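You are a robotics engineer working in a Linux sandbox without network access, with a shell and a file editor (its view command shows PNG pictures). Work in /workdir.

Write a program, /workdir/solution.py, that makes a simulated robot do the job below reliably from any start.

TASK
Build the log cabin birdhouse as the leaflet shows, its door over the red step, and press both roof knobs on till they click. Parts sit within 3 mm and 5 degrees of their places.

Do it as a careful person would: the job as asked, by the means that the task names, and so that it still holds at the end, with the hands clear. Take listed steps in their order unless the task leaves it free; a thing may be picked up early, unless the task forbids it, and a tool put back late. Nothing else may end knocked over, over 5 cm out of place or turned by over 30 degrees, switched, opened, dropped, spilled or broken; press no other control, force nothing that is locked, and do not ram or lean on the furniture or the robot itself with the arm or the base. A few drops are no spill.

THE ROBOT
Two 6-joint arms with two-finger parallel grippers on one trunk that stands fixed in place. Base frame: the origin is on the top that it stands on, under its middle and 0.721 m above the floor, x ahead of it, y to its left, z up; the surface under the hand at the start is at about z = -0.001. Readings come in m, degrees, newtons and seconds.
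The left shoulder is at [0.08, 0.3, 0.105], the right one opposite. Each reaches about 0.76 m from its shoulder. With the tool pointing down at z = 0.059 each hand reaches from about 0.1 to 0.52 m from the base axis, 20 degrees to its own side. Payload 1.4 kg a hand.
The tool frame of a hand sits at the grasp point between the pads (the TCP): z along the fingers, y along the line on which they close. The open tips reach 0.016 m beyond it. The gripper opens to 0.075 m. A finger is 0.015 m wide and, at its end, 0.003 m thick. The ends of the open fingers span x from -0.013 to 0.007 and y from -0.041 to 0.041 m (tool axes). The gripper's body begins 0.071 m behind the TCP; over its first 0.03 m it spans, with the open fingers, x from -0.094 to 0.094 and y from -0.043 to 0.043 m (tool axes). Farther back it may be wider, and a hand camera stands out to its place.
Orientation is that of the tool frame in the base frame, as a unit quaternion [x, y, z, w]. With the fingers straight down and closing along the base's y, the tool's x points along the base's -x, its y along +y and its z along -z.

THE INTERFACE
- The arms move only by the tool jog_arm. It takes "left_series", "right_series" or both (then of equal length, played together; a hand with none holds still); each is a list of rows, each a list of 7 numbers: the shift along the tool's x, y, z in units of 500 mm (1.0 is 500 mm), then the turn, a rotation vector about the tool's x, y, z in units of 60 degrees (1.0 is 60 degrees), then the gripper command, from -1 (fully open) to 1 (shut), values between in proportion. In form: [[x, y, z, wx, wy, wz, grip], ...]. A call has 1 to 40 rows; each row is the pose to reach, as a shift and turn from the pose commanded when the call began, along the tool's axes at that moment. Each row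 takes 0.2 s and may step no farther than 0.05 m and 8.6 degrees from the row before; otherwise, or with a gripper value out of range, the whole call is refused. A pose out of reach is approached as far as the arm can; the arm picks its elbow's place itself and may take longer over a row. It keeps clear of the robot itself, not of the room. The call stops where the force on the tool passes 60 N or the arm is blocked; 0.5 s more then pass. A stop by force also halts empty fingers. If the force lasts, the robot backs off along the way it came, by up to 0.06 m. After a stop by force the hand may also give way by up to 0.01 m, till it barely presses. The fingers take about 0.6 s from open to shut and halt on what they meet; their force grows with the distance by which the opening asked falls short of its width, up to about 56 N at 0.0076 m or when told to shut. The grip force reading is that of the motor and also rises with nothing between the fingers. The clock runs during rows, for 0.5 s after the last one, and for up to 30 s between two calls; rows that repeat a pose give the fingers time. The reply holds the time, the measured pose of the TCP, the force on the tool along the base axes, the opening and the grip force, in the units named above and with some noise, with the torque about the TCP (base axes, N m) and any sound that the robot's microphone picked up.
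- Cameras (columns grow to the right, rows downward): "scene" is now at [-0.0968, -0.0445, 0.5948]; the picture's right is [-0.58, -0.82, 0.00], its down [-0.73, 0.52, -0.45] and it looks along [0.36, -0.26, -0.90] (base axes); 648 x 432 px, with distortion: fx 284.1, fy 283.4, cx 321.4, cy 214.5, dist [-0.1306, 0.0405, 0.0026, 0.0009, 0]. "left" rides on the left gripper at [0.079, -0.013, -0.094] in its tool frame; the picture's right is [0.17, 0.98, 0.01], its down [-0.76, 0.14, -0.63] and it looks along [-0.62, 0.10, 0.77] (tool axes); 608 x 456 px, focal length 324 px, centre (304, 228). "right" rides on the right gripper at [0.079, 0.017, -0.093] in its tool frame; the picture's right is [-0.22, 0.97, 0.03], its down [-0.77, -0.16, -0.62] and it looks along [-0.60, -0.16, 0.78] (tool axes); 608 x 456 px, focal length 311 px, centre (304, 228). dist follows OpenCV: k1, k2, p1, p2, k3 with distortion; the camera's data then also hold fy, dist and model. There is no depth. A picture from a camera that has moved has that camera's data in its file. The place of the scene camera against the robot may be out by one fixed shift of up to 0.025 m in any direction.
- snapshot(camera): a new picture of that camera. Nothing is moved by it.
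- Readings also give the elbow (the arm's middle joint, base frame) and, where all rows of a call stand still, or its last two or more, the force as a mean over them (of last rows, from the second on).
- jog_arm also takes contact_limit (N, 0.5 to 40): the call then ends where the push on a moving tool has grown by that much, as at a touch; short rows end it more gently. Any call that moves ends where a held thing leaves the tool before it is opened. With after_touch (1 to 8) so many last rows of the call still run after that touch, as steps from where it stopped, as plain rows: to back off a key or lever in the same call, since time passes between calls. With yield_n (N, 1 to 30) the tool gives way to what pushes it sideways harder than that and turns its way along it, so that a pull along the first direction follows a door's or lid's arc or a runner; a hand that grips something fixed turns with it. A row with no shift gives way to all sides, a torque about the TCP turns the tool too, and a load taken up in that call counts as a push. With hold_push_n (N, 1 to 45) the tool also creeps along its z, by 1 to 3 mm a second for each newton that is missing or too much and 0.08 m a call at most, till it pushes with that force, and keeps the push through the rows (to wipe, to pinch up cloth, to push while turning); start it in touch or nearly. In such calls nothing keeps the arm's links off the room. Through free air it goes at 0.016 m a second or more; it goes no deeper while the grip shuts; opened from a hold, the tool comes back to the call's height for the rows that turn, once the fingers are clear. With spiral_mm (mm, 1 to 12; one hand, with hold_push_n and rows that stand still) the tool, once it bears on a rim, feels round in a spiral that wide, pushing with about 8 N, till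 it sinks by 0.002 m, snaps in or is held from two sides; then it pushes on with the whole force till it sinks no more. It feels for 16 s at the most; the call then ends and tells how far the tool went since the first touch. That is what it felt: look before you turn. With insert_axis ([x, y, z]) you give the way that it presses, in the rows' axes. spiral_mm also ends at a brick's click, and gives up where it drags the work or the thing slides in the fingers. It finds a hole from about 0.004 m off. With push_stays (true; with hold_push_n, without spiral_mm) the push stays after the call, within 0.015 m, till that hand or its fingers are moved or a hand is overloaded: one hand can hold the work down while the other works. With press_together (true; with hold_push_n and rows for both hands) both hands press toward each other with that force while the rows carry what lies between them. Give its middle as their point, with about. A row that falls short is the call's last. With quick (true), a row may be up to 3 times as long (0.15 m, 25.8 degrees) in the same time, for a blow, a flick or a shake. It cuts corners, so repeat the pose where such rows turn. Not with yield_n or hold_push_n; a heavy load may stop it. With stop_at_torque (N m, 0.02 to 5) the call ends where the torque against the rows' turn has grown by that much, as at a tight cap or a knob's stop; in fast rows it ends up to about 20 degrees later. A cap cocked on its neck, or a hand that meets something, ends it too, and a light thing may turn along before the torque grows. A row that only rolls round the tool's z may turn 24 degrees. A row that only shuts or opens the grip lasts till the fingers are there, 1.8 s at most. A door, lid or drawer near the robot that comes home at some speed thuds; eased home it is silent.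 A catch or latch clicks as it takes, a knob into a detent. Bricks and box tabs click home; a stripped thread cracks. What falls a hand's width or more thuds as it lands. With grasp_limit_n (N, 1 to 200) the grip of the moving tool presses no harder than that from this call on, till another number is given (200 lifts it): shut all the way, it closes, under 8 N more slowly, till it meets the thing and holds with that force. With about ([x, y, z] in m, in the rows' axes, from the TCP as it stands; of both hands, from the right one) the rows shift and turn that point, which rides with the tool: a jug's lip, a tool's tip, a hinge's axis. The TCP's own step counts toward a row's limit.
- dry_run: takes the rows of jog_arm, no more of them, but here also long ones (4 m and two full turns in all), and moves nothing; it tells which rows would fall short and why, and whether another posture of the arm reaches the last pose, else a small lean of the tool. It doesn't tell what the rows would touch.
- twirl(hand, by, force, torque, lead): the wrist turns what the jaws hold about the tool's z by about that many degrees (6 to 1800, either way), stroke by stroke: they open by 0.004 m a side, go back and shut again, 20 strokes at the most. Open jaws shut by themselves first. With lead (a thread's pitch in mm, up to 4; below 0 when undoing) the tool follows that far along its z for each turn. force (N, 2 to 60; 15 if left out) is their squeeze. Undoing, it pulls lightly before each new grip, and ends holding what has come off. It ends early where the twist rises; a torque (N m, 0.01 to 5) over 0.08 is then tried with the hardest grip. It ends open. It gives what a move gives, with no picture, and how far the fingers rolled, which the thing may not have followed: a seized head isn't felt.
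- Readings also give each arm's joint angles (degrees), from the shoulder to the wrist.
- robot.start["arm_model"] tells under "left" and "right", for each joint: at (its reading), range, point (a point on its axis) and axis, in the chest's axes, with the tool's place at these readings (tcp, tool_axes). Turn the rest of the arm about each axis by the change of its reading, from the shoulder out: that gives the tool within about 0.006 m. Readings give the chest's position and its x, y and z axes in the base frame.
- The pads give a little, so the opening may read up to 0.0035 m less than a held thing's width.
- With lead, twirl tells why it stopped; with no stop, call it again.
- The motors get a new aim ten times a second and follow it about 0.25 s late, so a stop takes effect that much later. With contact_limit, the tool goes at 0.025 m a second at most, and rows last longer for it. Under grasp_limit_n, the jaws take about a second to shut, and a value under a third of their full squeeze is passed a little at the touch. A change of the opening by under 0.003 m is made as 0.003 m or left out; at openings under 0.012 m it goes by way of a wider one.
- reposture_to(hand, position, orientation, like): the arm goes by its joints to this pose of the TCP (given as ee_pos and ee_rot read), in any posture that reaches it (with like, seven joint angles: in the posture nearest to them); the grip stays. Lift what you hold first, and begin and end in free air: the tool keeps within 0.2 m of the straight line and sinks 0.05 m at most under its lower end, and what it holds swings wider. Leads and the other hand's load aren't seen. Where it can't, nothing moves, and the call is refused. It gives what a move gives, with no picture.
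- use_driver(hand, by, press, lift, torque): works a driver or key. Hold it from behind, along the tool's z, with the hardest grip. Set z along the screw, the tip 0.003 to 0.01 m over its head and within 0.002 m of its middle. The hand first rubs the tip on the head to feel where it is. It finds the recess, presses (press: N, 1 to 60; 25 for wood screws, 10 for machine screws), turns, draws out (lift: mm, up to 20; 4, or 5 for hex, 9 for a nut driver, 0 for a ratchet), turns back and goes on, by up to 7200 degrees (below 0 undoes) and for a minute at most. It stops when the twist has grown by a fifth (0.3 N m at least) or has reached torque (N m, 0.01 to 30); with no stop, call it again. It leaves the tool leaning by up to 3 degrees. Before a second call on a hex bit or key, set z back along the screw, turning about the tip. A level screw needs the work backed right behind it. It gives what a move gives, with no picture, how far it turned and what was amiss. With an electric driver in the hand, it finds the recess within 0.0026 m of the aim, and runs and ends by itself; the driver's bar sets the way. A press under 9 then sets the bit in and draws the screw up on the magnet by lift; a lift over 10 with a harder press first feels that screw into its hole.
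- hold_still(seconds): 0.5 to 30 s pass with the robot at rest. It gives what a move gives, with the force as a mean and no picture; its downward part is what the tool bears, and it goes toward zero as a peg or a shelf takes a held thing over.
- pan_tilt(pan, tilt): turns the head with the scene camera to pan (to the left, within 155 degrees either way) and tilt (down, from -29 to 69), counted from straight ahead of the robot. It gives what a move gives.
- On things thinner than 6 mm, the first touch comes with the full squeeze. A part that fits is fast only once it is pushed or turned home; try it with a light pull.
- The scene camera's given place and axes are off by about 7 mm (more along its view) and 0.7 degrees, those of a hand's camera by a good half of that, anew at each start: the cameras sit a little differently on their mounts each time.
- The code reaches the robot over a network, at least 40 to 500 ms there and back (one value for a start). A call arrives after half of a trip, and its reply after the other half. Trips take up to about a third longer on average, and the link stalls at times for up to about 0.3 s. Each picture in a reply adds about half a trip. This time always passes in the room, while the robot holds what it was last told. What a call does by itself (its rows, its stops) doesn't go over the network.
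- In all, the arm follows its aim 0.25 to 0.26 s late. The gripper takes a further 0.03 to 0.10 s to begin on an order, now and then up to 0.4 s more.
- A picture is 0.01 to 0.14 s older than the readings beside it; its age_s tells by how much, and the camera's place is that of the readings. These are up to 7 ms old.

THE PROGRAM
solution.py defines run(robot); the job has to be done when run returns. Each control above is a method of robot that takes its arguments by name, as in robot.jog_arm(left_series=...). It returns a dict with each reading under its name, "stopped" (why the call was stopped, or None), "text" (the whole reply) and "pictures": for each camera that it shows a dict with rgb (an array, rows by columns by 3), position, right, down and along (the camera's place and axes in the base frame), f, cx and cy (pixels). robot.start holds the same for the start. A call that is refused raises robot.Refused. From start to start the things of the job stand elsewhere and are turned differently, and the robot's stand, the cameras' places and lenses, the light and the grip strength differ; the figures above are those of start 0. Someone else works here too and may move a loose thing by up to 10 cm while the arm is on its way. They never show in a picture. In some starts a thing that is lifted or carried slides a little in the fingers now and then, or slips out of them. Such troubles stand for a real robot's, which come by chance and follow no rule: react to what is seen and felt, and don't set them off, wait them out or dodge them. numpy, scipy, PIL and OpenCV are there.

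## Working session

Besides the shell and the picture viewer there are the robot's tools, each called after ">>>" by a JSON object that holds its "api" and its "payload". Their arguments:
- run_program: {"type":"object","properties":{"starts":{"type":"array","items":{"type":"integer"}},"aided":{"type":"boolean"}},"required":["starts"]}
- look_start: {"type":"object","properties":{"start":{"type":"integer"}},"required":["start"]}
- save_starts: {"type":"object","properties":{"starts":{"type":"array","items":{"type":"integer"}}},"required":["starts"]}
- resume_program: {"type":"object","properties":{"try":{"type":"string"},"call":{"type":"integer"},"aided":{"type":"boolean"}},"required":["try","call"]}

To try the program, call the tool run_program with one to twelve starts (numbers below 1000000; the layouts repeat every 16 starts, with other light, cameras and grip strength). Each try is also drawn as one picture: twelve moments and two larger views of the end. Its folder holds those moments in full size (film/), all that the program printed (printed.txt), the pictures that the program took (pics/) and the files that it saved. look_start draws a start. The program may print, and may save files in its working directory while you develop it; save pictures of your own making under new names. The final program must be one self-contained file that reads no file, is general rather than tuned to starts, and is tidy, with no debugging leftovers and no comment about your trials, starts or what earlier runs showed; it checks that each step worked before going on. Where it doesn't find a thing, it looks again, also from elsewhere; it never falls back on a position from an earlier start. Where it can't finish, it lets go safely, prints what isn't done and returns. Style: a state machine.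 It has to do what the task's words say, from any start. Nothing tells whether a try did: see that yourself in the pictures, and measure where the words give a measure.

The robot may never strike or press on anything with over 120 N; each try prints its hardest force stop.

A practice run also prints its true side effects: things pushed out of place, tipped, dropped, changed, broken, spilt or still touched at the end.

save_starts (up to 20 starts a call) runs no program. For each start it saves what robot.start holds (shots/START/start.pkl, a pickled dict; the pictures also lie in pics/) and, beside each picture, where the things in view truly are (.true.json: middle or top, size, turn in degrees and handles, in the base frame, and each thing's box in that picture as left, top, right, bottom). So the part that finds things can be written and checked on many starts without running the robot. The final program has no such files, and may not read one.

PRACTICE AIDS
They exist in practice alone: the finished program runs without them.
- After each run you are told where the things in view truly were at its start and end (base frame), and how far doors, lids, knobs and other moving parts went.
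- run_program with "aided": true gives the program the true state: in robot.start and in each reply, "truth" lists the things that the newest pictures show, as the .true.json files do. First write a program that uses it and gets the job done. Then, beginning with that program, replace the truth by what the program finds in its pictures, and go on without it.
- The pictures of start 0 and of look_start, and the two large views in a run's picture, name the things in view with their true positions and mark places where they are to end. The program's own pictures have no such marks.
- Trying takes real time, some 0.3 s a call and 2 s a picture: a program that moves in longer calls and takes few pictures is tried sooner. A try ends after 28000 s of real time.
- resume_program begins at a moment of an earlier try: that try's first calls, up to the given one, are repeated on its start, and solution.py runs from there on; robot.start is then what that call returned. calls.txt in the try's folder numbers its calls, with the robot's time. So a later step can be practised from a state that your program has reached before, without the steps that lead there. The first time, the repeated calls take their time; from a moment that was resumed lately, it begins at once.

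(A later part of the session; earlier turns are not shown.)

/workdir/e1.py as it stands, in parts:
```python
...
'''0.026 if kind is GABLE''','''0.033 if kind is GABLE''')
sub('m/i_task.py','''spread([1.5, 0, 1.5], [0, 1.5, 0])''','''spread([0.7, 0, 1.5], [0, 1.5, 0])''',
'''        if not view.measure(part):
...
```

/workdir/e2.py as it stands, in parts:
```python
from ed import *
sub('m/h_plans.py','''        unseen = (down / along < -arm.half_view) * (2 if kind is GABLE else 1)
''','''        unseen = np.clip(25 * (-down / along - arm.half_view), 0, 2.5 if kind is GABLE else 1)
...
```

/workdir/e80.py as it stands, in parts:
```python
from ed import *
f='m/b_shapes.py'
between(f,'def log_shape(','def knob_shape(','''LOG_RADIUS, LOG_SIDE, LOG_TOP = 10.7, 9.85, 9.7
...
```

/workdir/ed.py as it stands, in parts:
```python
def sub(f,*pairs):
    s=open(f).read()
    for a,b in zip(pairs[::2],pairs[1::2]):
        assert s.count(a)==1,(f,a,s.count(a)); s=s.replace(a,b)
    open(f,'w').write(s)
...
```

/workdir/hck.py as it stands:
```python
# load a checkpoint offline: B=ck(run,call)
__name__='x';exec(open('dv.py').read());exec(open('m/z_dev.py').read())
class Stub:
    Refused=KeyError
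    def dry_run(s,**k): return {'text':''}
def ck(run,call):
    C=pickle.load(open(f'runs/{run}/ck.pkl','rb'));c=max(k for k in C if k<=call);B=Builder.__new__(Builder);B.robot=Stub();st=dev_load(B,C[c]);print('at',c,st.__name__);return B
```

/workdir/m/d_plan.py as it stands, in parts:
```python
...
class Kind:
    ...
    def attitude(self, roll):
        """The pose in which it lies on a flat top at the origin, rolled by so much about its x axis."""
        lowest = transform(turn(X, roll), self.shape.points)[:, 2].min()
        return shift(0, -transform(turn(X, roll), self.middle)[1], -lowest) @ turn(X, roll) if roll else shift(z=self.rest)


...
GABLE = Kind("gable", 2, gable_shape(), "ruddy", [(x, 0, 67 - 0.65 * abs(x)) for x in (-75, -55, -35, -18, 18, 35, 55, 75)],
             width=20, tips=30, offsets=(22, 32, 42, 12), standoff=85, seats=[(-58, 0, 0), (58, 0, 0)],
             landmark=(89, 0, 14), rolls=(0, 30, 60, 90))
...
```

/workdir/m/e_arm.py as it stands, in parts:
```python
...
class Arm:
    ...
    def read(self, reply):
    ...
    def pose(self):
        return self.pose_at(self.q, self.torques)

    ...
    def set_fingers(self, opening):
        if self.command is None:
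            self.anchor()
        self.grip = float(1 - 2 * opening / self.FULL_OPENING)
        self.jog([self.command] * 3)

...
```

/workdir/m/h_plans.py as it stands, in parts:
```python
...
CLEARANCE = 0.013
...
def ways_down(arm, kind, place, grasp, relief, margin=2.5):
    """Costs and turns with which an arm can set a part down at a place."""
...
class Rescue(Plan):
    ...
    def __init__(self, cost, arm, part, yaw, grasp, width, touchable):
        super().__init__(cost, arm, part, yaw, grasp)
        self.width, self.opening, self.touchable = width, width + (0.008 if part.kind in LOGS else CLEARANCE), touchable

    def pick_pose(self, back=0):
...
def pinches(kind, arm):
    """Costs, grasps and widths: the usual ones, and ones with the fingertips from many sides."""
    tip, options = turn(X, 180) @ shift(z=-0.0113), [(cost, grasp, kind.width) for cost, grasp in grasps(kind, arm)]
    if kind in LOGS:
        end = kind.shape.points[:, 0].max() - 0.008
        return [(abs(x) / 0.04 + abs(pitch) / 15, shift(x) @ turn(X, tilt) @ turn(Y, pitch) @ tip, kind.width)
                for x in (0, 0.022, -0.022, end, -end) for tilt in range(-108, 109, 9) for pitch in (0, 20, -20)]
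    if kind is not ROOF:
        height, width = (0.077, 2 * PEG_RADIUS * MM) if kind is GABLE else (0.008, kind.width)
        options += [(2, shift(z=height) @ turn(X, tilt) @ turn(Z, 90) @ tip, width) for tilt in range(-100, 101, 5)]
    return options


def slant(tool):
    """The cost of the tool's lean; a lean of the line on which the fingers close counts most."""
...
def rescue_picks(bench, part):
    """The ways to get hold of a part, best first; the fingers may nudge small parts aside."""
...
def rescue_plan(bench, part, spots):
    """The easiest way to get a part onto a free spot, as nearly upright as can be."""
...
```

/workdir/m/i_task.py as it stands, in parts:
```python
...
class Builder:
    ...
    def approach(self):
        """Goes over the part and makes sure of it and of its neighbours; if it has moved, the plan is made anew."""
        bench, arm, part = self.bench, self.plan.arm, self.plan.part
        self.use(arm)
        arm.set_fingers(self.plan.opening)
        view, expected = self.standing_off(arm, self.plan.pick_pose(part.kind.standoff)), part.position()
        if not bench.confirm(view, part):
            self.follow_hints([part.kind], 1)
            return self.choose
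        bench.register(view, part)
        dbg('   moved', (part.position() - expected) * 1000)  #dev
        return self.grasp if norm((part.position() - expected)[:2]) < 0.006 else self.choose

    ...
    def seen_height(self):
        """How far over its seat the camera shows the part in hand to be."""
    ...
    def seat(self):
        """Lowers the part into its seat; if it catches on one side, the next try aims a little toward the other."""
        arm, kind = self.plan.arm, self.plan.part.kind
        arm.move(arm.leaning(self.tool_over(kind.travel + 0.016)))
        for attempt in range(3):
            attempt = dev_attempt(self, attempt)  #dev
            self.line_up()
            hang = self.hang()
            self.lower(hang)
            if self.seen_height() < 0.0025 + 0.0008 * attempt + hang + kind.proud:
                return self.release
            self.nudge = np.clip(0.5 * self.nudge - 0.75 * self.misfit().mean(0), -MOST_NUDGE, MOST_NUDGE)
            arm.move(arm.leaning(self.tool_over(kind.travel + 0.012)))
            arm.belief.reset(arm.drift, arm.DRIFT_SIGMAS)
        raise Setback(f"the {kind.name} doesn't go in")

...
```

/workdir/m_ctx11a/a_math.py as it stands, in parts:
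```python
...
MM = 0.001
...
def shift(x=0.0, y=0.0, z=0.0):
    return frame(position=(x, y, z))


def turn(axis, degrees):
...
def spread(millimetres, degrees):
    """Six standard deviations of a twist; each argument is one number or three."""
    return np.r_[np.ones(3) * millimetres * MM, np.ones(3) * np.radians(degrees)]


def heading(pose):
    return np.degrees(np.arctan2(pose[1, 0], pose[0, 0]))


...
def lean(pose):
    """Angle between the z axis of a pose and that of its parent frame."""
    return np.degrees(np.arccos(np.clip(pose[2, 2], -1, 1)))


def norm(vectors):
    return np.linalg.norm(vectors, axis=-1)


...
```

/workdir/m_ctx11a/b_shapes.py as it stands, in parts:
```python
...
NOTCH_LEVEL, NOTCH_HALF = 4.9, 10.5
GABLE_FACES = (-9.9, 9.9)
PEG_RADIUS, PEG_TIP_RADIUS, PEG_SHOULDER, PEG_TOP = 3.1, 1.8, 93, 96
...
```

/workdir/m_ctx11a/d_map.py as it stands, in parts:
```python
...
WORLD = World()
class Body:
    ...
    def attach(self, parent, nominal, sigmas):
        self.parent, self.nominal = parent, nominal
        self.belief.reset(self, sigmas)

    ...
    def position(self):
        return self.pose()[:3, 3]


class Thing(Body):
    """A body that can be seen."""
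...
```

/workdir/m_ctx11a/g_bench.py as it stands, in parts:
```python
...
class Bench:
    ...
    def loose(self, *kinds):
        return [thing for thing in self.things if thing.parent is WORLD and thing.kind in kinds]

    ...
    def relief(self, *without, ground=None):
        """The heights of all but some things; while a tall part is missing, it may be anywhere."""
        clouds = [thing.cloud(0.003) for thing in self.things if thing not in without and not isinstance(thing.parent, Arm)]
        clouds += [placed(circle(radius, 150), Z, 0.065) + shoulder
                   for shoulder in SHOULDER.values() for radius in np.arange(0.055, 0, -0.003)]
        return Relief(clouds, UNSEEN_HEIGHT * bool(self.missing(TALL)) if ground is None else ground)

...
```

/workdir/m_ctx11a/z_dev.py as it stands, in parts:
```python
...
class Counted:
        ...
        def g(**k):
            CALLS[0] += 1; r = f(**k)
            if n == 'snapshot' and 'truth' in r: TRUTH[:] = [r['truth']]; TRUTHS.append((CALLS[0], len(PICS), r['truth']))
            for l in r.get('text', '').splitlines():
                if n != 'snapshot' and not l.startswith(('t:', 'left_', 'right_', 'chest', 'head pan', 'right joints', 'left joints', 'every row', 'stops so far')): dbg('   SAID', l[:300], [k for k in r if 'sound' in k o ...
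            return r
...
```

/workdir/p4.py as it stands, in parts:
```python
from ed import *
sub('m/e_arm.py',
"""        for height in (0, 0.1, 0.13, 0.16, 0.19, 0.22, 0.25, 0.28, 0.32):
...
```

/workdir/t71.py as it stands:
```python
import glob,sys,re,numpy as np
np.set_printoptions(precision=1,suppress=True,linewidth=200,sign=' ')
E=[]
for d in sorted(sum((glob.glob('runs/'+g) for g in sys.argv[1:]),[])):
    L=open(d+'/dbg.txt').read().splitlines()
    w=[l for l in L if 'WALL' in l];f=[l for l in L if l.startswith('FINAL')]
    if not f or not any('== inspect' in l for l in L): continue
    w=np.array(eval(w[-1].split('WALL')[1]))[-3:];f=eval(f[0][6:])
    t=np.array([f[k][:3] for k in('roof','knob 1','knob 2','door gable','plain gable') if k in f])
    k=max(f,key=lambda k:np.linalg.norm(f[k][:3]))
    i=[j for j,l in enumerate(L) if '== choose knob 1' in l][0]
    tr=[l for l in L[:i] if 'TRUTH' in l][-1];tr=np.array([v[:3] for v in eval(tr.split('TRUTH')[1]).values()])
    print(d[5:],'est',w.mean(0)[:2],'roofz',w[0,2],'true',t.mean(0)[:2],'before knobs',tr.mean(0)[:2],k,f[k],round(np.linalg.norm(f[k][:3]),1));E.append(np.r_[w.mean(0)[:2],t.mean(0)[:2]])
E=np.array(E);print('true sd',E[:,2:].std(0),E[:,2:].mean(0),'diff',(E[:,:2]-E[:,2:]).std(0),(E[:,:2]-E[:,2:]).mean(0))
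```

```bash
cd /workdir && python - <<'EOF'
from ed import *
sub('m/h_plans.py','''tip, width) for tilt in range(-100, 101, 5)]
''','''tip, width) for tilt in range(-100, 101, 5)]
    if kind is GABLE:
        options += [(3, shift(z=GABLE_TOP * MM / 2) @ turn(X, face) @ shift(z=0.0085) @ turn(Y, pitch) @ tip, GABLE_TOP * MM)
                    for face in (90, -90) for pitch in (0, 12, -12)]
''','''        self.width, self.opening, self.touchable = width, width + (0.008 if part.kind in LOGS else CLEARANCE), touchable
''','''        self.width, self.touchable = width, touchable
        self.opening = min(width + (0.008 if part.kind in LOGS else CLEARANCE), arm.FULL_OPENING)
''')
sub('m/b_shapes.py','GABLE_FACES = (-9.9, 9.9)','GABLE_FACES, GABLE_TOP = (-9.9, 9.9), 63','top=63','top=GABLE_TOP')
sub('m/e_arm.py','self.grip = float(1 - 2 * opening / self.FULL_OPENING)','self.grip = float(max(-1, 1 - 2 * opening / self.FULL_OPENING))')
EOF
cat > t96.py <<'EOF'
exec(open('hck.py').read())
B=ck('034_start149',739);b=B.bench;g=b.loose(GABLE)[0];print(g.pose())
P=rescue_picks(b,g);print([(p.arm.side,round(p.cost,1),round(p.width,3)) for p in P][:10])
p=rescue_plan(b,g,B.spots);print(p and (p.arm.side,p.cost,p.width,p.spot[:3,3],heading(p.spot),lean(p.attitude)))
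EOF
python t96.py
```

```text
at 739 recoverTraceback (most recent call last):
  File "/workdir/t96.py", line 2, in <module>
    B=ck('034_start149',739);b=B.bench;g=b.loose(GABLE)[0];print(g.pose())
                                         ~~~~~~~~~~~~~~^^^
IndexError: list index out of range
```

```bash
cd /workdir && cat > t96.py <<'EOF'
exec(open('hck.py').read())
B=ck('034_start149',739);b=B.bench;h=[h for h in b.hints if h[0]==1 and h[1] is GABLE][-1]
g=Thing(b.belief,GABLE,h[2],spread(1,1));g.fallen=True;b.things.append(g);print(g.pose())
for i in range(3):
    P=rescue_picks(b,g);print([(p.arm.side,round(p.cost,1).item(),round(p.width,3)) for p in P][:10])
    p=rescue_plan(b,g,B.spots);print(p and (p.arm.side,p.cost,p.width,p.spot[:3,3],heading(p.spot),lean(p.attitude)))
    if not p or lean(p.attitude)<5: break
    w=min(ways_down(p.arm,GABLE,p.spot,p.attitude@p.grasp,b.relief(g),1));g.attach(WORLD,p.spot@turn(Z,w[1])@p.attitude,spread(1,1));print(g.pose()[:3,2:].T)
EOF
python t96.py
```

```text
at 739 recover
[[ 0.8 -0.   0.6  0.3]
 [ 0.6 -0.1 -0.8 -0.1]
 [ 0.   1.  -0.1  0. ]
 [ 0.   0.   0.   1. ]]
[('right', 4.1, 0.063), ('right', 4.1, 0.063), ('left', 5.5, 0.063)]
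('right', np.float64(19.092023891294172), 0.063, array([0.2, 0. , 0. ]), np.float64(80.31798180112895), np.float64(90.0))
[[ 1.  -0.2 -0. ]
 [ 0.2  0.1  0. ]]
[('right', 2.3, 0.006), ('right', 2.3, 0.006), ('right', 2.4, 0.006), ('right', 2.4, 0.006), ('right', 2.4, 0.006), ('right', 2.4, 0.006), ('right', 2.5, 0.006), ('right', 2.5, 0.006), ('right', 2.5, 0.006), ('right', 2.5, 0.006)]
('right', np.float64(5.308963805224748), 0.006200000000000001, array([0.4, 0.2, 0. ]), np.float64(1.896888470369754), np.float64(0.0))
```

```bash
cd /workdir && python build.py 034_start149@736; grep -n -A22 "DROPSLOTS" m/z_dev.py | cut -c1-220 | head -60
```

```text
resume at call 734
2661 lines 495 kB
68:DROP, DROPDATA, DROPSLOTS, DROPLOG, RNG = [None], False, None, [], [None]
69-_jog = Arm.jog
70-def _drop_jog(self, poses):
71-    if self.held and DROP[0] is not None:
72-        DROP[0] -= len(poses)
73-        if DROP[0] < 0:
74-            k = min(len(poses) + DROP[0], 30); DROP[0] = None; poses = poses[:k + 2]
75-            s = self.series(poses); rows = s[self.side + '_series']; wide = float(1 - 2 * (self.held.kind.width + 0.005) / 0.075)
76-            for r in rows[k:]: r[6] = wide
77-            rows += [rows[-1][:6] + [wide]] * 2 + [rows[-1][:6] + [1.0]] * 2
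78-            self.call('jog_arm', **s); self.command = poses[-1]
79-            dbg('   DEVDROP', name_of(self.held), 'z', round(self.held.position()[2] * 1000))
80-            raise Setback('DEV drop')
81-    _jog(self, poses)
82-Arm.jog = _drop_jog
83-def dev_drops(b):
84-    bench = b.bench; real = b.target
85-    order = [b.slot.kind, GABLE, KNOB, LONG_LOG, SHORT_LOG, GABLE, KNOB, LONG_LOG, SHORT_LOG, ROOF]
86-    for n, kind in enumerate(order):
87-        try:
88-            slot = next(s for s in b.slots if s.part is None and s.kind is kind)
89-            b.target = real if n == 0 else (lambda: bench.house.pose() @ slot.nominal)
90-            b.plan = best_plan(bench, bench.loose(kind), b.target(), b.spots)
--
115:    if DROPSLOTS and len(RNG) == 2: RNG.append(int(RNG[0].choice(DROPSLOTS)))
116:    if DROPSLOTS and state and state.__name__ == 'grasp' and len(b.bench.mounted) == RNG[2]:
117-        RNG[2] = -1; DROP[0] = int(RNG[0].integers(6, 20)); print('drop', b.slot.name, DROP[0])
118-    if DROPDATA and state and state.__name__ == 'choose' and len(b.bench.mounted) >= RNG[1]: return dev_drops(b)
119-    if state and state.__name__ in ('choose', 'seat', 'recover', 'press'): CK[CALLS[0]] = dev_save(b, state)
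120-    return None if len(b.bench.mounted) >= LIMIT or time.time() - T0 > CAP else state
121-def run(robot):
122-    b = Builder.__new__(Builder)
123-    try:
124-        robot = Counted(robot)
125-        if RESUME is None: b.__init__(robot)
126-        else: b.robot = robot
127-        b.run()
128-    except Exception:
129-        import traceback; traceback.print_exc(); dbg(traceback.format_exc())
130-    try:
131-        if 'truth' in robot.start and b.bench.house:
132-            acc = {}; b.bench.overview(-35, 60)
133-            for _, _, tr in TRUTHS[-4:]: TRUTH[:] = [tr]; dev_truth(b, acc)
134-            w = max(acc, key=lambda k: norm(np.array(acc[k][:3]))); dbg('FINAL', acc)
135-            print('final', len(acc), 'worst', w, acc[w], 'WRONG' * ('WRONG' in str(acc)))
136-    except Exception as e: print('eval', repr(e))
137-    for a in b.bench.arms: dbg(a.side, 'model', a.belief[a.model][:9].round(2).tolist(), 'cam', a.belief[a.camera] * U, 'lag', a.lag.round(2).tolist())
138-    print('placed', sum(s.part is not None for s in b.slots), 'pictures', len(PICS), 'real %.0f cpu %.0f' % (time.time() - T0, time.process_time()), 'sim', max(a.reply['t'] for a in b.bench.arms))
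```

>>> {"api": "resume_program", "payload": {"try": "034_start149", "call": 736, "aided": true}}

```text
start 149: the program ran to its end; ended at 1750 s after 240 calls; force stops 0; side effects: none; picture: runs/035_start149/film.png
truly, at the start (base frame, m): birdhouse floor middle [0.357, -0.211, 0.009], turned 89.0 degrees; long log middle [0.448, -0.628, 0.012], turned 11.0 degrees; long log middle [0.442, -0.565, 0.012], turned 7.0 degrees; short log middle [0.408, -0.021, 0.012], turned 6.0 degrees; short log middle [0.397, 0.027, 0.012], turned -3.0 degrees; long log middle [0.428, -0.523, 0.012], turned 12.0 degrees; long log middle [0.419, -0.475, 0.012], turned 19.0 degrees; short log middle [0.394, 0.069, 0.012], turned -3.0 degrees; short log middle [0.396, 0.125, 0.012], turned 6.0 degrees; long log middle [0.395, -0.434, 0.012], turned 20.0 degrees; long log middle [0.388, -0.382, 0.012], turned -166.0 degrees; short log middle [0.402, 0.175, 0.012], turned 7.0 degrees; short log middle [0.406, 0.224, 0.012], turned -177.0 degrees; door gable middle [0.292, 0.062, 0.05], turned -97.0 degrees; plain gable middle [0.223, 0.049, 0.05], turned -99.0 degrees; birdhouse roof middle [0.256, -0.611, 0.039], turned 98.0 degrees
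truly, at the end (base frame, m): birdhouse floor middle [0.357, -0.211, 0.009], turned 89.0 degrees; long log middle [0.296, -0.212, 0.062], turned 89.0 degrees; long log middle [0.387, -0.213, 0.042], turned 89.0 degrees; short log middle [0.341, -0.27, 0.032], turned -1.0 degrees; short log middle [0.343, -0.154, 0.032], turned -1.0 degrees; long log middle [0.297, -0.212, 0.042], turned 89.0 degrees; long log middle [0.386, -0.213, 0.062], turned 89.0 degrees; short log middle [0.342, -0.154, 0.072], turned -1.0 degrees; short log middle [0.34, -0.271, 0.052], turned -1.0 degrees; long log middle [0.296, -0.211, 0.022], turned 89.0 degrees; long log middle [0.386, -0.212, 0.022], turned -91.0 degrees; short log middle [0.34, -0.27, 0.072], turned -1.0 degrees; short log middle [0.342, -0.154, 0.052], turned -180.0 degrees; door gable middle [0.386, -0.213, 0.12], turned -91.0 degrees; plain gable middle [0.296, -0.211, 0.12], turned -91.0 degrees; birdhouse roof middle [0.34, -0.213, 0.117], turned 89.0 degrees
grasp: a pose is out of reach
The birdhouse is built and both knobs have clicked.
final 15 worst roof [-2.3, 1.0, 0.0] 
placed 17 pictures 36 real 2078 cpu 100 sim 1747.2
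```

```bash
cd /workdir && for f in runs/035_start149 runs/034_start136 runs/034_start146 runs/034_start141; do echo $f; grep -B5 -A3 "SETBACK a pose\|SETBACK the arm fell" $f/dbg.txt | cut -c1-230; done; grep "WALL\|TRUTH\|plumb" runs/035_start149/dbg.txt | cut -c1-200; python t71.py '034_*' | tail -20
```

```text
runs/035_start149
     fit 4 gable@183,52 n=165 sc=0.82 m=0.74 [-0.6  9.8 -2.3  2.7 -1.  -3.4] sd [1.2 1.9 0.9 0.7 0.3 1.1]
   surprise gable@183,52 [-0.6  9.8 -2.3  2.7 -1.  -3.4]
     fit 4 knob@290,172 n=67 sc=0.73 m=0.69 [ 0.8 -0.6  0.4  0.   0.1  0.5] sd [0.7 0.8 1.  0.5 0.5 4.9]
   moved [-1.7 -1.  12.1]
== grasp plain gable t=1380 call 766
!! SETBACK a pose is out of reach
== recover plain gable t=1384 call 769
== choose plain gable t=1386 call 770
   plan left gable@182,51 6.85 0 [-0.  10.9 79.9] 75 Rescue tool 15 att 0 [396.6 -26.9   6.4]
runs/034_start136
     settle [-0.2 -0.3  0.1] [-0.3  0.9 -0.2 -0.   0.5 -0.4]
   at pick [-0.2  0.3 -0.1  0.1 -0.2  0.2]
   width 0.0165
== carry knob 2 t=883 call 626
   SAID right hand out of reach, approached as far as the arm can: row 15 (row 15: the arm would meet the robot's body; short by 0.007 m and 7.0 degrees) []
!! SETBACK a pose is out of reach
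== recover knob 2 t=887 call 628
== carry knob 2 t=889 call 630
   SAID right hand would fall short: row 1, 2, 3, 4, 5, 6, 7, 8, 9, 10, 11, 12, 13 (row 1: the arm would meet the robot's body; short by 0.004 m and 3.0 degrees; another posture of the arm reaches the last pose) []
runs/034_start146
     settle [-0.8 -0.8 -1.7] [-0.1 -0.4 -1.9  1.1 -0.1 -0. ]
   at pick [ 1.5  0.3  1.4  0.1  0.2 -0.2]
   width 0.0167
   late [-0.   1.1 -2.3  1.3 -0.   0. ] [62.4 58.3 31.6 74.8 88.8  4.7]
   SHORT [-0.1  2.4 -4.   2.4 -0.2 -0.1]
!! SETBACK the arm fell short
== recover knob 2 t=886 call 667
   late [ 0.2 -1.   4.2 -2.5  0.2 -0. ] [62.1 57.5 24.1 80.  88.6  4.7]
== carry knob 2 t=891 call 670
runs/034_start141
     fit 122 knob@378,62 n=46 sc=0.37 m=0.14 [12.1 18.   0.4 -0.2 -0.  -0.2] sd [12.   9.   1.4  1.1  1.1  8.1]
   forget knob@378,62
   hint [378.2  63.    5.3]
   late [-0.  -0.9  0.5  2.1 -0.3  0.3] [46.8 47.2 35.6 82.9 87.4 -5.6]
   SHORT [-0.2 -0.3  0.4  4.1 -0.3 -0.2]
!! SETBACK the arm fell short
== recover knob 2 t=933 call 739
   late [ 0.2  0.2 -1.4  3.5  0.2  0.4] [46.6 45.9 31.5 82.4 87.1 -6. ]
== choose knob 2 t=937 call 742
   plumb [0.4 1.3 0.7 0.9 1.2 0.7]
   WALL [[-1.2, -0.3], [-1.2, 0.0], [-1.7, -0.3]]
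   TRUTH {'short log 6': [-1.3, -0.0, 0.5], 'door gable': [-0.5, -0.0, 0.5], 'plain gable': [-1.1, -0.0, 0.5]}
   plumb [0.1 0.8 0.7 0.2 1.4 0.7]
   WALL [[-0.6, 0.0], [-1.0, -0.2], [-0.6, 0.3]]
   TRUTH {'door gable': [-1.5, -0.0, 0.5], 'plain gable': [-1.1, -0.0, 0.5], 'roof': [-2.3, 1.0, 0.0]}
   plumb [0.1 0.5 0.7]
   WALL [[-1.0, -0.4], [-0.5, 0.3], [-0.5, -0.4]]
   TRUTH {'door gable': [-1.5, -0.0, 0.5], 'plain gable': [-1.1, -0.0, 0.5], 'roof': [-2.3, 1.0, 0.0]}
   plumb [-0.8 -0.   0.7]
   WALL [[-0.3, 0.2], [0.1, -0.1], [-0.5, -0.6]]
   TRUTH {'door gable': [-1.5, -0.0, 0.5], 'plain gable': [-1.1, -0.0, 0.5], 'roof': [-2.3, 1.0, 0.0]}
   WALL [[-1.6, 0.2, -0.2], [-1.1, -0.6, -0.0], [-0.7, -0.0, -0.0], [-0.6, -0.2, -0.0], [-0.8, 0.7, -0.2], [-0.2, 0.4, 0.2], [-0.3, 0.1, 0.5]]
   TRUTH {'door gable': [-1.5, -0.0, 0.5], 'plain gable': [-1.1, -0.0, 0.5], 'roof': [-2.3, 1.0, 0.0]}
   WALL [[-2.3, 1.2, -0.2], [-1.8, -0.2, -0.0], [-1.6, 0.6, -0.0], [-1.2, 0.5, -0.0], [-1.6, 1.8, -0.2], [-1.6, 0.6, 0.3], [-0.8, 0.6, 0.1]]
   TRUTH {'door gable': [-1.5, -0.0, 0.5], 'plain gable': [-1.1, -0.0, 0.5], 'roof': [-2.3, 1.0, 0.0]}
   WALL [[-2.3, 1.1, -0.2], [-1.8, -0.4, -0.0], [-1.5, 0.4, -0.0], [-1.1, 0.3, -0.0], [-1.5, 1.6, -0.2], [-1.3, 0.2, 0.1], [-0.8, 0.3, 0.2]]
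   TRUTH {'door gable': [-1.5, -0.0, 0.5], 'plain gable': [-1.1, -0.0, 0.5], 'roof': [-2.3, 1.0, 0.0]}
   TRUTH {'door gable': [-1.5, -0.0, 0.5], 'plain gable': [-1.1, -0.0, 0.5], 'roof': [-2.3, 1.0, 0.0]}
   TRUTH {'door gable': [-1.5, -0.0, 0.5], 'plain gable': [-1.1, -0.0, 0.5], 'roof': [-2.3, 1.0, 0.0]}
   TRUTH {'door gable': [-1.5, -0.0, 0.5], 'plain gable': [-1.1, -0.0, 0.5], 'roof': [-2.3, 1.0, 0.0]}
   TRUTH {'door gable': [-1.5, -0.0, 0.5], 'plain gable': [-1.1, -0.0, 0.5], 'roof': [-2.3, 1.0, 0.0]}
034_start126 est [-1.  -0.1] roofz -0.2 true [-1.5 -0.3] before knobs [-0.9  0.3] short log 6 [-1.6, -1.5, -0.5] 2.2
034_start131 est [-0.1 -0.2] roofz -0.2 true [ 0.1 -0.1] before knobs [ 0.1 -0.2] short log 2 [-0.4, -0.9, 0.5] 1.1
034_start133 est [-0.5  0.3] roofz -0.2 true [-0.9  0.6] before knobs [-1.   0.7] roof [-1.3, 1.0, 0.0] 1.6
034_start136 est [ 0.4 -0.3] roofz -0.4 true [ 1.3 -0.4] before knobs [ 1.4  0.3] plain gable [1.4, -0.7, -0.5] 1.6
034_start141 est [-0.7 -0.9] roofz -0.3 true [ 0.3 -1.2] before knobs [ 0.9 -1.2] door gable [1.3, -1.4, 0.5] 2.0
034_start146 est [-0.6  0.2] roofz -0.2 true [-0.2 -1.3] before knobs [-0.2 -1.2] long log 4 [-1.7, -1.3, 0.5] 2.2
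034_start147 est [ 0.4  0.7] roofz -0.2 true [ 0.5 -0.6] before knobs [ 0.4 -0.2] short log 4 [-0.3, -1.9, 0.5] 2.0
034_start148 est [-0.9 -0.3] roofz -0.2 true [ 0.1 -0.9] before knobs [-0.  -0.8] plain gable [0.2, -1.5, -0.5] 1.6
034_start150 est [ 0.3  0.2] roofz -0.1 true [ 0.6  0.2] before knobs [ 0.5  0.1] short log 3 [0.6, 1.5, 0.5] 1.7
034_start151 est [ 0.5  0.4] roofz -0.2 true [ 0.3  0.5] before knobs [ 0.2  0.8] short log 5 [0.9, 1.1, -0.5] 1.5
034_start152 est [ 0.1  0.7] roofz -0.3 true [ 0.3 -0.1] before knobs [ 0.3 -0.3] roof [0.1, 1.1, -1.0] 1.5
true sd [ 0.7  0.6] [ 0.1 -0.3] diff [ 0.5  0.6] [-0.3  0.4]
```

```bash
cd /workdir && python - <<'EOF'
from ed import *
sub('m/i_task.py','norm((part.position() - expected)[:2]) < 0.006','norm(part.position() - expected) < 0.006',
'''            if self.seen_height() < 0.0025 + 0.0008 * attempt + hang + kind.proud:
''','''            if self.seen_height() < 0.0025 + (0.0002 if kind is GABLE else 0.0008) * attempt + hang + kind.proud:
''')
EOF
python build.py 'DROPSLOTS=[12,13,14,12,13,15,16]'; cp -r m m_ctx11b
```

```text
2660 lines 133 kB
```

>>> {"api": "run_program", "payload": {"starts": [153,154,155,156,157,158,159,160,161,162], "aided": true}}

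```text
start 153: the program ran to its end; ended at 811 s after 635 calls; force stops 0; side effects: none; picture: runs/036_start153/film.png
truly, at the start (base frame, m): birdhouse floor middle [0.282, -0.273, 0.011], turned -91.0 degrees; long log middle [0.278, -0.715, 0.014], turned 2.0 degrees; long log middle [0.288, -0.653, 0.014], turned -14.0 degrees; short log middle [0.378, -0.117, 0.014], turned -3.0 degrees; short log middle [0.37, -0.074, 0.014], turned 3.0 degrees; long log middle [0.295, -0.614, 0.014], turned -10.0 degrees; long log middle [0.301, -0.575, 0.014], turned -5.0 degrees; short log middle [0.39, -0.028, 0.014], turned -3.0 degrees; short log middle [0.367, 0.03, 0.014], turned -14.0 degrees; long log middle [0.304, -0.526, 0.014], turned -4.0 degrees; long log middle [0.286, -0.466, 0.014], turned -6.0 degrees; short log middle [0.377, 0.073, 0.014], turned -11.0 degrees; short log middle [0.379, 0.132, 0.014], turned -10.0 degrees; door gable middle [0.181, -0.028, 0.052], turned -87.0 degrees; plain gable middle [0.259, -0.048, 0.052], turned 99.0 degrees; birdhouse roof middle [0.072, -0.59, 0.04], turned -20.0 degrees
truly, at the end (base frame, m): birdhouse floor middle [0.282, -0.273, 0.011], turned -91.0 degrees; long log middle [0.252, -0.273, 0.063], turned 88.0 degrees; short log middle [0.3, -0.216, 0.034], turned -1.0 degrees; short log middle [0.296, -0.333, 0.053], turned -2.0 degrees; long log middle [0.253, -0.273, 0.044], turned 88.0 degrees; short log middle [0.297, -0.332, 0.034], turned -1.0 degrees; short log middle [0.299, -0.217, 0.053], turned -2.0 degrees; long log middle [0.253, -0.273, 0.024], turned 89.0 degrees; short log middle [0.3, -0.217, 0.073], turned 178.0 degrees; short log middle [0.296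, -0.333, 0.073], turned 178.0 degrees; door gable middle [0.253, -0.273, 0.121], turned -92.0 degrees; birdhouse roof middle [0.297, -0.274, 0.119], turned 88.0 degrees; roof knob middle [0.343, -0.276, 0.168], turned -98.0 degrees; roof knob middle [0.253, -0.273, 0.168], turned -158.0 degrees; roof tray middle [0.207, -0.594, 0.004], turned 85.0 degrees; birdhouse leaflet middle [-0.194, -0.331, 0.13], turned 81.0 degrees
drop roof 10
carry: DEV drop
The birdhouse is built and both knobs have clicked.
final 16 worst short log 4 [1.7, -1.0, -0.5] 
placed 17 pictures 114 real 1142 cpu 158 sim 809.3

start 154: the program ran to its end; ended at 933 s after 643 calls; force stops 0; side effects: none; picture: runs/036_start154/film.png
truly, at the start (base frame, m): birdhouse floor middle [0.257, -0.248, 0.011], turned -13.0 degrees; long log middle [0.311, -0.688, 0.014], turned -175.0 degrees; long log middle [0.314, -0.63, 0.014], turned 8.0 degrees; short log middle [0.376, -0.071, 0.014], turned -4.0 degrees; short log middle [0.374, -0.024, 0.014], turned 6.0 degrees; long log middle [0.319, -0.589, 0.014], turned 5.0 degrees; long log middle [0.299, -0.541, 0.014], turned -5.0 degrees; short log middle [0.38, 0.025, 0.014], turned -169.0 degrees; short log middle [0.378, 0.083, 0.014], turned -2.0 degrees; long log middle [0.296, -0.501, 0.014], turned -3.0 degrees; long log middle [0.314, -0.452, 0.014], turned -172.0 degrees; short log middle [0.367, 0.123, 0.014], turned 2.0 degrees; short log middle [0.355, 0.177, 0.014], turned 1.0 degrees; door gable middle [0.158, 0.021, 0.052], turned 90.0 degrees; plain gable middle [0.227, 0.018, 0.052], turned 78.0 degrees; birdhouse roof middle [0.074, -0.571, 0.041], turned 28.0 degrees
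truly, at the end (base frame, m): birdhouse floor middle [0.257, -0.248, 0.011], turned -13.0 degrees; long log middle [0.269, -0.189, 0.044], turned -13.0 degrees; long log middle [0.251, -0.277, 0.044], turned -12.0 degrees; long log middle [0.25, -0.277, 0.024], turned -13.0 degrees; long log middle [0.269, -0.189, 0.024], turned 167.0 degrees; short log middle [0.204, -0.22, 0.074], turned -102.0 degrees; short log middle [0.317, -0.246, 0.074], turned -102.0 degrees; birdhouse roof middle [0.26, -0.232, 0.119], turned -12.0 degrees; roof knob middle [0.251, -0.277, 0.169], turned 70.0 degrees; roof knob middle [0.27, -0.189, 0.169], turned 46.0 degrees; roof tray middle [0.225, -0.572, 0.005], turned 94.0 degrees
drop knob 1 14
carry: DEV drop
The birdhouse is built and both knobs have clicked.
final 17 worst short log 1 [-0.7, -1.8, 0.5] 
placed 17 pictures 112 real 1217 cpu 166 sim 930.8

start 155: the program ran to its end; ended at 1395 s after 988 calls; force stops 0; side effects: none; picture: runs/036_start155/film.png
truly, at the start (base frame, m): birdhouse floor middle [0.376, -0.276, 0.011], turned 93.0 degrees; long log middle [0.414, -0.703, 0.014], turned 1.0 degrees; long log middle [0.4, -0.653, 0.014], turned -2.0 degrees; short log middle [0.436, -0.074, 0.014], turned -9.0 degrees; short log middle [0.407, -0.018, 0.014], turned 8.0 degrees; long log middle [0.397, -0.607, 0.014], turned 2.0 degrees; long log middle [0.409, -0.557, 0.014], turned 1.0 degrees; short log middle [0.434, 0.024, 0.014], turned 3.0 degrees; short log middle [0.419, 0.07, 0.014], turned 6.0 degrees; long log middle [0.413, -0.517, 0.014], turned -4.0 degrees; long log middle [0.394, -0.457, 0.014], turned 10.0 degrees; short log middle [0.426, 0.111, 0.014],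 turned 9.0 degrees; short log middle [0.437, 0.166, 0.014], turned -5.0 degrees; door gable middle [0.243, -0.015, 0.052], turned -98.0 degrees; plain gable middle [0.286, -0.016, 0.052], turned 81.0 degrees; birdhouse roof middle [0.186, -0.612, 0.041], turned 176.0 degrees
truly, at the end (base frame, m): birdhouse floor middle [0.376, -0.276, 0.011], turned 93.0 degrees; long log middle [0.317, -0.279, 0.064], turned 93.0 degrees; long log middle [0.407, -0.275, 0.064], turned 93.0 degrees; short log middle [0.364, -0.335, 0.034], turned 3.0 degrees; short log middle [0.364, -0.335, 0.054], turned 2.0 degrees; long log middle [0.316, -0.279, 0.044], turned 93.0 degrees; long log middle [0.406, -0.275, 0.044], turned 93.0 degrees; short log middle [0.359, -0.219, 0.034], turned 3.0 degrees; short log middle [0.359, -0.219, 0.054], turned 2.0 degrees; long log middle [0.406, -0.275, 0.024], turned 93.0 degrees; long log middle [0.316, -0.279, 0.024], turned 93.0 degrees; short log middle [0.365, -0.335, 0.074], turned 3.0 degrees; short log middle [0.359, -0.219, 0.074], turned 3.0 degrees; plain gable middle [0.317, -0.278, 0.122], turned 92.0 degrees; birdhouse roof middle [0.362, -0.276, 0.119], turned -88.0 degrees; roof knob middle [0.317, -0.278, 0.169], turned 152.0 degrees
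drop knob 1 19
carry: DEV drop
The birdhouse is built and both knobs have clicked.
final 16 worst door gable [0.3, -3.1, 0.5] 
placed 17 pictures 177 real 1887 cpu 375 sim 1393.5

start 156: the program ran to its end; ended at 1055 s after 751 calls; force stops 0; side effects: none; picture: runs/036_start156/film.png
truly, at the start (base frame, m): birdhouse floor middle [0.322, -0.202, 0.01], turned 171.0 degrees; long log middle [0.393, -0.623, 0.013], turned -4.0 degrees; long log middle [0.398, -0.583, 0.013], turned -7.0 degrees; short log middle [0.417, -0.058, 0.013], turned -13.0 degrees; short log middle [0.413, -0.004, 0.013], turned 5.0 degrees; long log middle [0.384, -0.531, 0.013], turned -15.0 degrees; long log middle [0.397, -0.491, 0.013], turned -19.0 degrees; short log middle [0.418, 0.045, 0.013], turned -1.0 degrees; short log middle [0.423, 0.103, 0.013], turned -7.0 degrees; long log middle [0.404, -0.434, 0.013], turned 179.0 degrees; long log middle [0.406, -0.379, 0.013], turned -2.0 degrees; short log middle [0.427, 0.142, 0.013], turned -6.0 degrees; short log middle [0.427, 0.18, 0.013], turned -2.0 degrees; door gable middle [0.289, 0.032, 0.051], turned -96.0 degrees; plain gable middle [0.219, 0.051, 0.051], turned -102.0 degrees; birdhouse roof middle [0.121, -0.498, 0.04], turned -150.0 degrees
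truly, at the end (base frame, m): birdhouse floor middle [0.322, -0.202, 0.01], turned 171.0 degrees; long log middle [0.327, -0.174, 0.063], turned -9.0 degrees; short log middle [0.377, -0.227, 0.033], turned 81.0 degrees; short log middle [0.262, -0.21, 0.033], turned 81.0 degrees; long log middle [0.313, -0.262, 0.043], turned -9.0 degrees; long log middle [0.312, -0.263, 0.023], turned -9.0 degrees; short log middle [0.377, -0.227, 0.053], turned 81.0 degrees; long log middle [0.326, -0.174, 0.043], turned 171.0 degrees; long log middle [0.326, -0.174, 0.023], turned -9.0 degrees; short log middle [0.377, -0.227, 0.073], turned 81.0 degrees; door gable middle [0.327, -0.173, 0.121], turned 171.0 degrees; plain gable middle [0.312, -0.263, 0.121], turned -9.0 degrees; birdhouse roof middle [0.319, -0.219, 0.118], turned -10.0 degrees; roof knob middle [0.312, -0.263, 0.168], turned -154.0 degrees; roof knob middle [0.327, -0.173, 0.168], turned -169.0 degrees; roof tray middle [0.308, -0.496, 0.004], turned 87.0 degrees
drop plain gable 13
carry: DEV drop
The birdhouse is built and both knobs have clicked.
final 17 worst short log 2 [0.0, 1.3, 0.5] 
placed 17 pictures 130 real 1439 cpu 241 sim 1053.5

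start 157: the program ran to its end; ended at 1053 s after 754 calls; force stops 0; side effects: none; picture: runs/036_start157/film.png
truly, at the start (base frame, m): birdhouse floor middle [0.398, -0.323, 0.009], turned -12.0 degrees; long log middle [0.271, -0.775, 0.012], turned -13.0 degrees; long log middle [0.275, -0.738, 0.012], turned -13.0 degrees; short log middle [0.483, -0.179, 0.012], turned -2.0 degrees; short log middle [0.482, -0.125, 0.012], turned -8.0 degrees; long log middle [0.303, -0.689, 0.012], turned 158.0 degrees; long log middle [0.314, -0.643, 0.012], turned 160.0 degrees; short log middle [0.47, -0.083, 0.012], turned -9.0 degrees; short log middle [0.5, -0.036, 0.012], turned -4.0 degrees; long log middle [0.324, -0.602, 0.012], turned -25.0 degrees; long log middle [0.332, -0.551, 0.012], turned -33.0 degrees; short log middle [0.502, 0.028, 0.012], turned 159.0 degrees; short log middle [0.522, 0.075, 0.012], turned -11.0 degrees; door gable middle [0.361, -0.069, 0.05], turned -105.0 degrees; plain gable middle [0.286, -0.072, 0.05], turned -98.0 degrees; birdhouse roof middle [0.055, -0.628, 0.039], turned -25.0 degrees
truly, at the end (base frame, m): birdhouse floor middle [0.398, -0.323, 0.009], turned -12.0 degrees; long log middle [0.411, -0.263, 0.042], turned -12.0 degrees; short log middle [0.345, -0.295, 0.032], turned 78.0 degrees; short log middle [0.458, -0.319, 0.032], turned 78.0 degrees; long log middle [0.392, -0.351, 0.042], turned 168.0 degrees; short log middle [0.345, -0.295, 0.072], turned 78.0 degrees; long log middle [0.411, -0.263, 0.022], turned -12.0 degrees; long log middle [0.392, -0.351, 0.022], turned -12.0 degrees; short log middle [0.458, -0.32, 0.072], turned 78.0 degrees; short log middle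 [0.458, -0.319, 0.052], turned 78.0 degrees; door gable middle [0.392, -0.352, 0.12], turned 168.0 degrees; birdhouse roof middle [0.401, -0.308, 0.117], turned 168.0 degrees; roof knob middle [0.41, -0.263, 0.167], turned -158.0 degrees; roof knob middle [0.392, -0.352, 0.167], turned 40.0 degrees; roof tray middle [0.217, -0.632, 0.003], turned 74.0 degrees
drop door gable 10
carry: DEV drop
The birdhouse is built and both knobs have clicked.
final 17 worst plain gable [-0.7, 0.2, 0.5] 
placed 17 pictures 134 real 1478 cpu 274 sim 1051.7

start 158: the program ran to its end; ended at 1194 s after 793 calls; force stops 0; side effects: none; picture: runs/036_start158/film.png
truly, at the start (base frame, m): birdhouse floor middle [0.329, -0.191, 0.004], turned 115.0 degrees; long log middle [0.542, -0.583, 0.007], turned 19.0 degrees; long log middle [0.521, -0.537, 0.007], turned 18.0 degrees; short log middle [0.407, 0.005, 0.007], turned 18.0 degrees; short log middle [0.391, 0.036, 0.007], turned 18.0 degrees; long log middle [0.506, -0.491, 0.007], turned -153.0 degrees; long log middle [0.49, -0.444, 0.007], turned 17.0 degrees; short log middle [0.37, 0.094, 0.007], turned 19.0 degrees; short log middle [0.363, 0.131, 0.007], turned 14.0 degrees; long log middle [0.479, -0.407, 0.007], turned 15.0 degrees; long log middle [0.449, -0.359, 0.007], turned 23.0 degrees; short log middle [0.322, 0.175, 0.007], turned 19.0 degrees; short log middle [0.337, 0.216, 0.007], turned 16.0 degrees; door gable middle [0.194, 0.013, 0.045], turned 102.0 degrees; plain gable middle [0.261, 0.038, 0.045], turned -75.0 degrees; birdhouse roof middle [0.324, -0.51, 0.036], turned -67.0 degrees
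truly, at the end (base frame, m): birdhouse floor middle [0.329, -0.19, 0.004], turned 115.0 degrees; long log middle [0.275, -0.216, 0.056], turned -65.0 degrees; short log middle [0.34, -0.249, 0.027], turned 25.0 degrees; short log middle [0.291, -0.144, 0.027], turned 25.0 degrees; long log middle [0.275, -0.216, 0.037], turned 115.0 degrees; short log middle [0.34, -0.25, 0.046], turned 25.0 degrees; short log middle [0.292, -0.145, 0.046], turned 25.0 degrees; long log middle [0.355, -0.178, 0.017], turned -65.0 degrees; long log middle [0.274, -0.216, 0.017], turned -65.0 degrees; short log middle [0.339, -0.25, 0.066], turned 25.0 degrees; short log middle [0.291, -0.144, 0.066], turned 25.0 degrees; plain gable middle [0.275, -0.216, 0.114], turned 115.0 degrees; birdhouse roof middle [0.314, -0.197, 0.112], turned -65.0 degrees; roof knob middle [0.356, -0.178, 0.161], turned 146.0 degrees; roof knob middle [0.275, -0.216, 0.161], turned 4.0 degrees; roof tray middle [0.411, -0.497, -0.003], turned 108.0 degrees
drop roof 19
carry: DEV drop
The birdhouse is built and both knobs have clicked.
final 17 worst short log 4 [-1.6, -1.5, -0.5] 
placed 17 pictures 122 real 1447 cpu 160 sim 1192.1

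start 159: the program ran to its end; ended at 875 s after 667 calls; force stops 0; side effects: none; picture: runs/036_start159/film.png
truly, at the start (base frame, m): birdhouse floor middle [0.272, -0.334, 0.004], turned 74.0 degrees; long log middle [0.214, -0.766, 0.007], turned -14.0 degrees; long log middle [0.229, -0.723, 0.007], turned 163.0 degrees; short log middle [0.361, -0.154, 0.007], turned -11.0 degrees; short log middle [0.363, -0.116, 0.007], turned -14.0 degrees; long log middle [0.233, -0.665, 0.007], turned -6.0 degrees; long log middle [0.257, -0.616, 0.007], turned 178.0 degrees; short log middle [0.368, -0.077, 0.007], turned -11.0 degrees; short log middle [0.391, -0.017, 0.007], turned -13.0 degrees; long log middle [0.254, -0.573, 0.007], turned -2.0 degrees; long log middle [0.263, -0.511, 0.007], turned -13.0 degrees; short log middle [0.397, 0.026, 0.007], turned -14.0 degrees; short log middle [0.409, 0.074, 0.007], turned 169.0 degrees; door gable middle [0.254, -0.05, 0.045], turned -99.0 degrees; plain gable middle [0.178, -0.048, 0.045], turned -101.0 degrees; birdhouse roof middle [0.001, -0.536, 0.034], turned 150.0 degrees
truly, at the end (base frame, m): birdhouse floor middle [0.271, -0.334, 0.004], turned 74.0 degrees; long log middle [0.212, -0.317, 0.057], turned -106.0 degrees; long log middle [0.212, -0.317, 0.017], turned -106.0 degrees; short log middle [0.239, -0.386, 0.027], turned -16.0 degrees; short log middle [0.24, -0.386, 0.047], turned -16.0 degrees; long log middle [0.213, -0.317, 0.037], turned -106.0 degrees; short log middle [0.239, -0.385, 0.067], turned -16.0 degrees; short log middle [0.272, -0.274, 0.027], turned -16.0 degrees; short log middle [0.271, -0.274, 0.047], turned -16.0 degrees; short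 log middle [0.272, -0.274, 0.067], turned -16.0 degrees; plain gable middle [0.213, -0.317, 0.115], turned -106.0 degrees; birdhouse roof middle [0.255, -0.33, 0.112], turned -106.0 degrees; roof knob middle [0.3, -0.342, 0.162], turned 96.0 degrees; roof knob middle [0.213, -0.317, 0.162], turned -77.0 degrees; roof tray middle [0.162, -0.62, -0.002], turned 77.0 degrees
survey: the arm fell short
recover: the arm fell short
drop plain gable 7
carry: DEV drop
The birdhouse is built and both knobs have clicked.
final 17 worst door gable [0.3, -1.1, 0.5] 
placed 17 pictures 119 real 1234 cpu 184 sim 873.4

start 160: the program ran to its end; ended at 1036 s after 727 calls; force stops 0; side effects: none; picture: runs/036_start160/film.png
truly, at the start (base frame, m): birdhouse floor middle [0.267, -0.264, 0.012], turned 87.0 degrees; long log middle [0.204, -0.695, 0.014], turned 171.0 degrees; long log middle [0.213, -0.651, 0.014], turned -2.0 degrees; short log middle [0.364, -0.127, 0.014], turned -9.0 degrees; short log middle [0.377, -0.072, 0.014], turned -2.0 degrees; long log middle [0.222, -0.61, 0.014], turned -6.0 degrees; long log middle [0.216, -0.547, 0.014], turned -9.0 degrees; short log middle [0.377, -0.031, 0.014], turned -7.0 degrees; short log middle [0.381, 0.031, 0.014], turned -9.0 degrees; long log middle [0.235, -0.505, 0.014], turned 176.0 degrees; long log middle [0.217, -0.459, 0.014], turned -11.0 degrees; short log middle [0.399, 0.067, 0.014], turned 167.0 degrees; short log middle [0.396, 0.114, 0.014], turned -7.0 degrees; door gable middle [0.261, -0.028, 0.053], turned -98.0 degrees; plain gable middle [0.185, -0.024, 0.053], turned -102.0 degrees; birdhouse roof middle [0.036, -0.574, 0.044], turned -99.0 degrees
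truly, at the end (base frame, m): birdhouse floor middle [0.267, -0.264, 0.012], turned 87.0 degrees; long log middle [0.206, -0.26, 0.064], turned 87.0 degrees; short log middle [0.248, -0.321, 0.034], turned -3.0 degrees; short log middle [0.254, -0.205, 0.034], turned -3.0 degrees; long log middle [0.206, -0.261, 0.044], turned 87.0 degrees; short log middle [0.248, -0.321, 0.054], turned -3.0 degrees; short log middle [0.254, -0.205, 0.054], turned -3.0 degrees; long log middle [0.206, -0.26, 0.025], turned -93.0 degrees; short log middle [0.247, -0.321, 0.074], turned -3.0 degrees; short log middle [0.254, -0.205, 0.074], turned 177.0 degrees; door gable middle [0.296, -0.266, 0.122], turned -94.0 degrees; plain gable middle [0.206, -0.26, 0.122], turned -94.0 degrees; birdhouse roof middle [0.251, -0.264, 0.12], turned -93.0 degrees; roof knob middle [0.296, -0.266, 0.169], turned -134.0 degrees; roof knob middle [0.206, -0.26, 0.169], turned -162.0 degrees; roof tray middle [0.135, -0.566, 0.005], turned 87.0 degrees
drop knob 2 11
carry: DEV drop
The birdhouse is built and both knobs have clicked.
final 17 worst long log 5 [-0.5, 0.9, -0.5] 
placed 17 pictures 124 real 1300 cpu 181 sim 1034.3

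start 161: the program ran to its end; ended at 918 s after 707 calls; force stops 0; side effects: none; picture: runs/036_start161/film.png
truly, at the start (base frame, m): birdhouse floor middle [0.19, -0.484, 0.004], turned 130.0 degrees; long log middle [-0.084, -0.809, 0.006], turned -44.0 degrees; long log middle [-0.061, -0.776, 0.006], turned -46.0 degrees; short log middle [0.327, -0.346, 0.006], turned -35.0 degrees; short log middle [0.361, -0.309, 0.006], turned -47.0 degrees; long log middle [-0.037, -0.736, 0.006], turned -39.0 degrees; long log middle [-0.014, -0.678, 0.006], turned -32.0 degrees; short log middle [0.385, -0.244, 0.006], turned -48.0 degrees; short log middle [0.425, -0.225, 0.006], turned -43.0 degrees; long log middle [0.027, -0.659, 0.006], turned 146.0 degrees; long log middle [0.054, -0.613, 0.006], turned -32.0 degrees; short log middle [0.448, -0.19, 0.006], turned -48.0 degrees; short log middle [0.484, -0.141, 0.006], turned -38.0 degrees; door gable middle [0.262, -0.192, 0.045], turned -148.0 degrees; plain gable middle [0.215, -0.157, 0.045], turned -134.0 degrees; birdhouse roof middle [-0.2, -0.599, 0.035], turned 157.0 degrees
truly, at the end (base frame, m): birdhouse floor middle [0.19, -0.484, 0.004], turned 130.0 degrees; short log middle [0.139, -0.45, 0.026], turned -140.0 degrees; long log middle [0.142, -0.524, 0.036], turned -50.0 degrees; long log middle [0.143, -0.523, 0.017], turned 130.0 degrees; birdhouse roof middle [0.178, -0.494, 0.112], turned 131.0 degrees; roof knob middle [0.211, -0.465, 0.161], turned 18.0 degrees; roof knob middle [0.143, -0.524, 0.161], turned -176.0 degrees; roof tray middle [-0.091, -0.662, -0.003], turned 53.0 degrees; gable tray middle [0.348, -0.187, -0.003], turned 49.0 degrees
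drop plain gable 11
carry: DEV drop
carry: stopped in row 7 (right hand): the held thing left the tool; the commanded pose is now the measured one
The birdhouse is built and both knobs have clicked.
final 15 worst long log 4 [0.2, 1.5, -0.5] 
placed 17 pictures 122 real 1242 cpu 186 sim 916.3

start 162: the program ran to its end; ended at 1207 s after 745 calls; force stops 0; side effects: none; picture: runs/036_start162/film.png
truly, at the start (base frame, m): birdhouse floor middle [0.359, -0.253, 0.01], turned 97.0 degrees; long log middle [0.328, -0.7, 0.013], turned -173.0 degrees; long log middle [0.312, -0.652, 0.013], turned -2.0 degrees; short log middle [0.396, -0.081, 0.013], turned -14.0 degrees; short log middle [0.397, -0.04, 0.013], turned -9.0 degrees; long log middle [0.315, -0.605, 0.013], turned 5.0 degrees; long log middle [0.33, -0.554, 0.013], turned -1.0 degrees; short log middle [0.41, 0.005, 0.013], turned -14.0 degrees; short log middle [0.393, 0.054, 0.013], turned -8.0 degrees; long log middle [0.312, -0.508, 0.013], turned 176.0 degrees; long log middle [0.323, -0.452, 0.013], turned -10.0 degrees; short log middle [0.414, 0.105, 0.013], turned 5.0 degrees; short log middle [0.425, 0.143, 0.013], turned 1.0 degrees; door gable middle [0.267, -0.013, 0.051], turned -93.0 degrees; plain gable middle [0.204, -0.003, 0.051], turned -86.0 degrees; birdhouse roof middle [0.058, -0.623, 0.039], turned 172.0 degrees
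truly, at the end (base frame, m): birdhouse floor middle [0.359, -0.253, 0.01], turned 97.0 degrees; long log middle [0.299, -0.26, 0.062], turned 96.0 degrees; long log middle [0.3, -0.261, 0.043], turned 97.0 degrees; short log middle [0.338, -0.198, 0.033], turned 7.0 degrees; short log middle [0.351, -0.314, 0.033], turned 7.0 degrees; short log middle [0.351, -0.313, 0.053], turned 6.0 degrees; short log middle [0.338, -0.198, 0.053], turned 6.0 degrees; long log middle [0.299, -0.261, 0.023], turned -83.0 degrees; short log middle [0.35, -0.313, 0.072], turned 6.0 degrees; short log middle [0.338, -0.197, 0.072], turned 6.0 degrees; plain gable middle [0.3, -0.26, 0.12], turned -84.0 degrees; birdhouse roof middle [0.343, -0.256, 0.118], turned -84.0 degrees; roof knob middle [0.3, -0.26, 0.168], turned -119.0 degrees; roof knob middle [0.388, -0.25, 0.168], turned 148.0 degrees; roof tray middle [0.238, -0.576, 0.003], turned 89.0 degrees; birdhouse leaflet middle [-0.15, -0.28, 0.13], turned 70.0 degrees
drop plain gable 19
carry: DEV drop
The birdhouse is built and both knobs have clicked.
final 17 worst long log 3 [-1.8, -2.0, 0.5] 
placed 17 pictures 129 real 1520 cpu 249 sim 1204.5
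```

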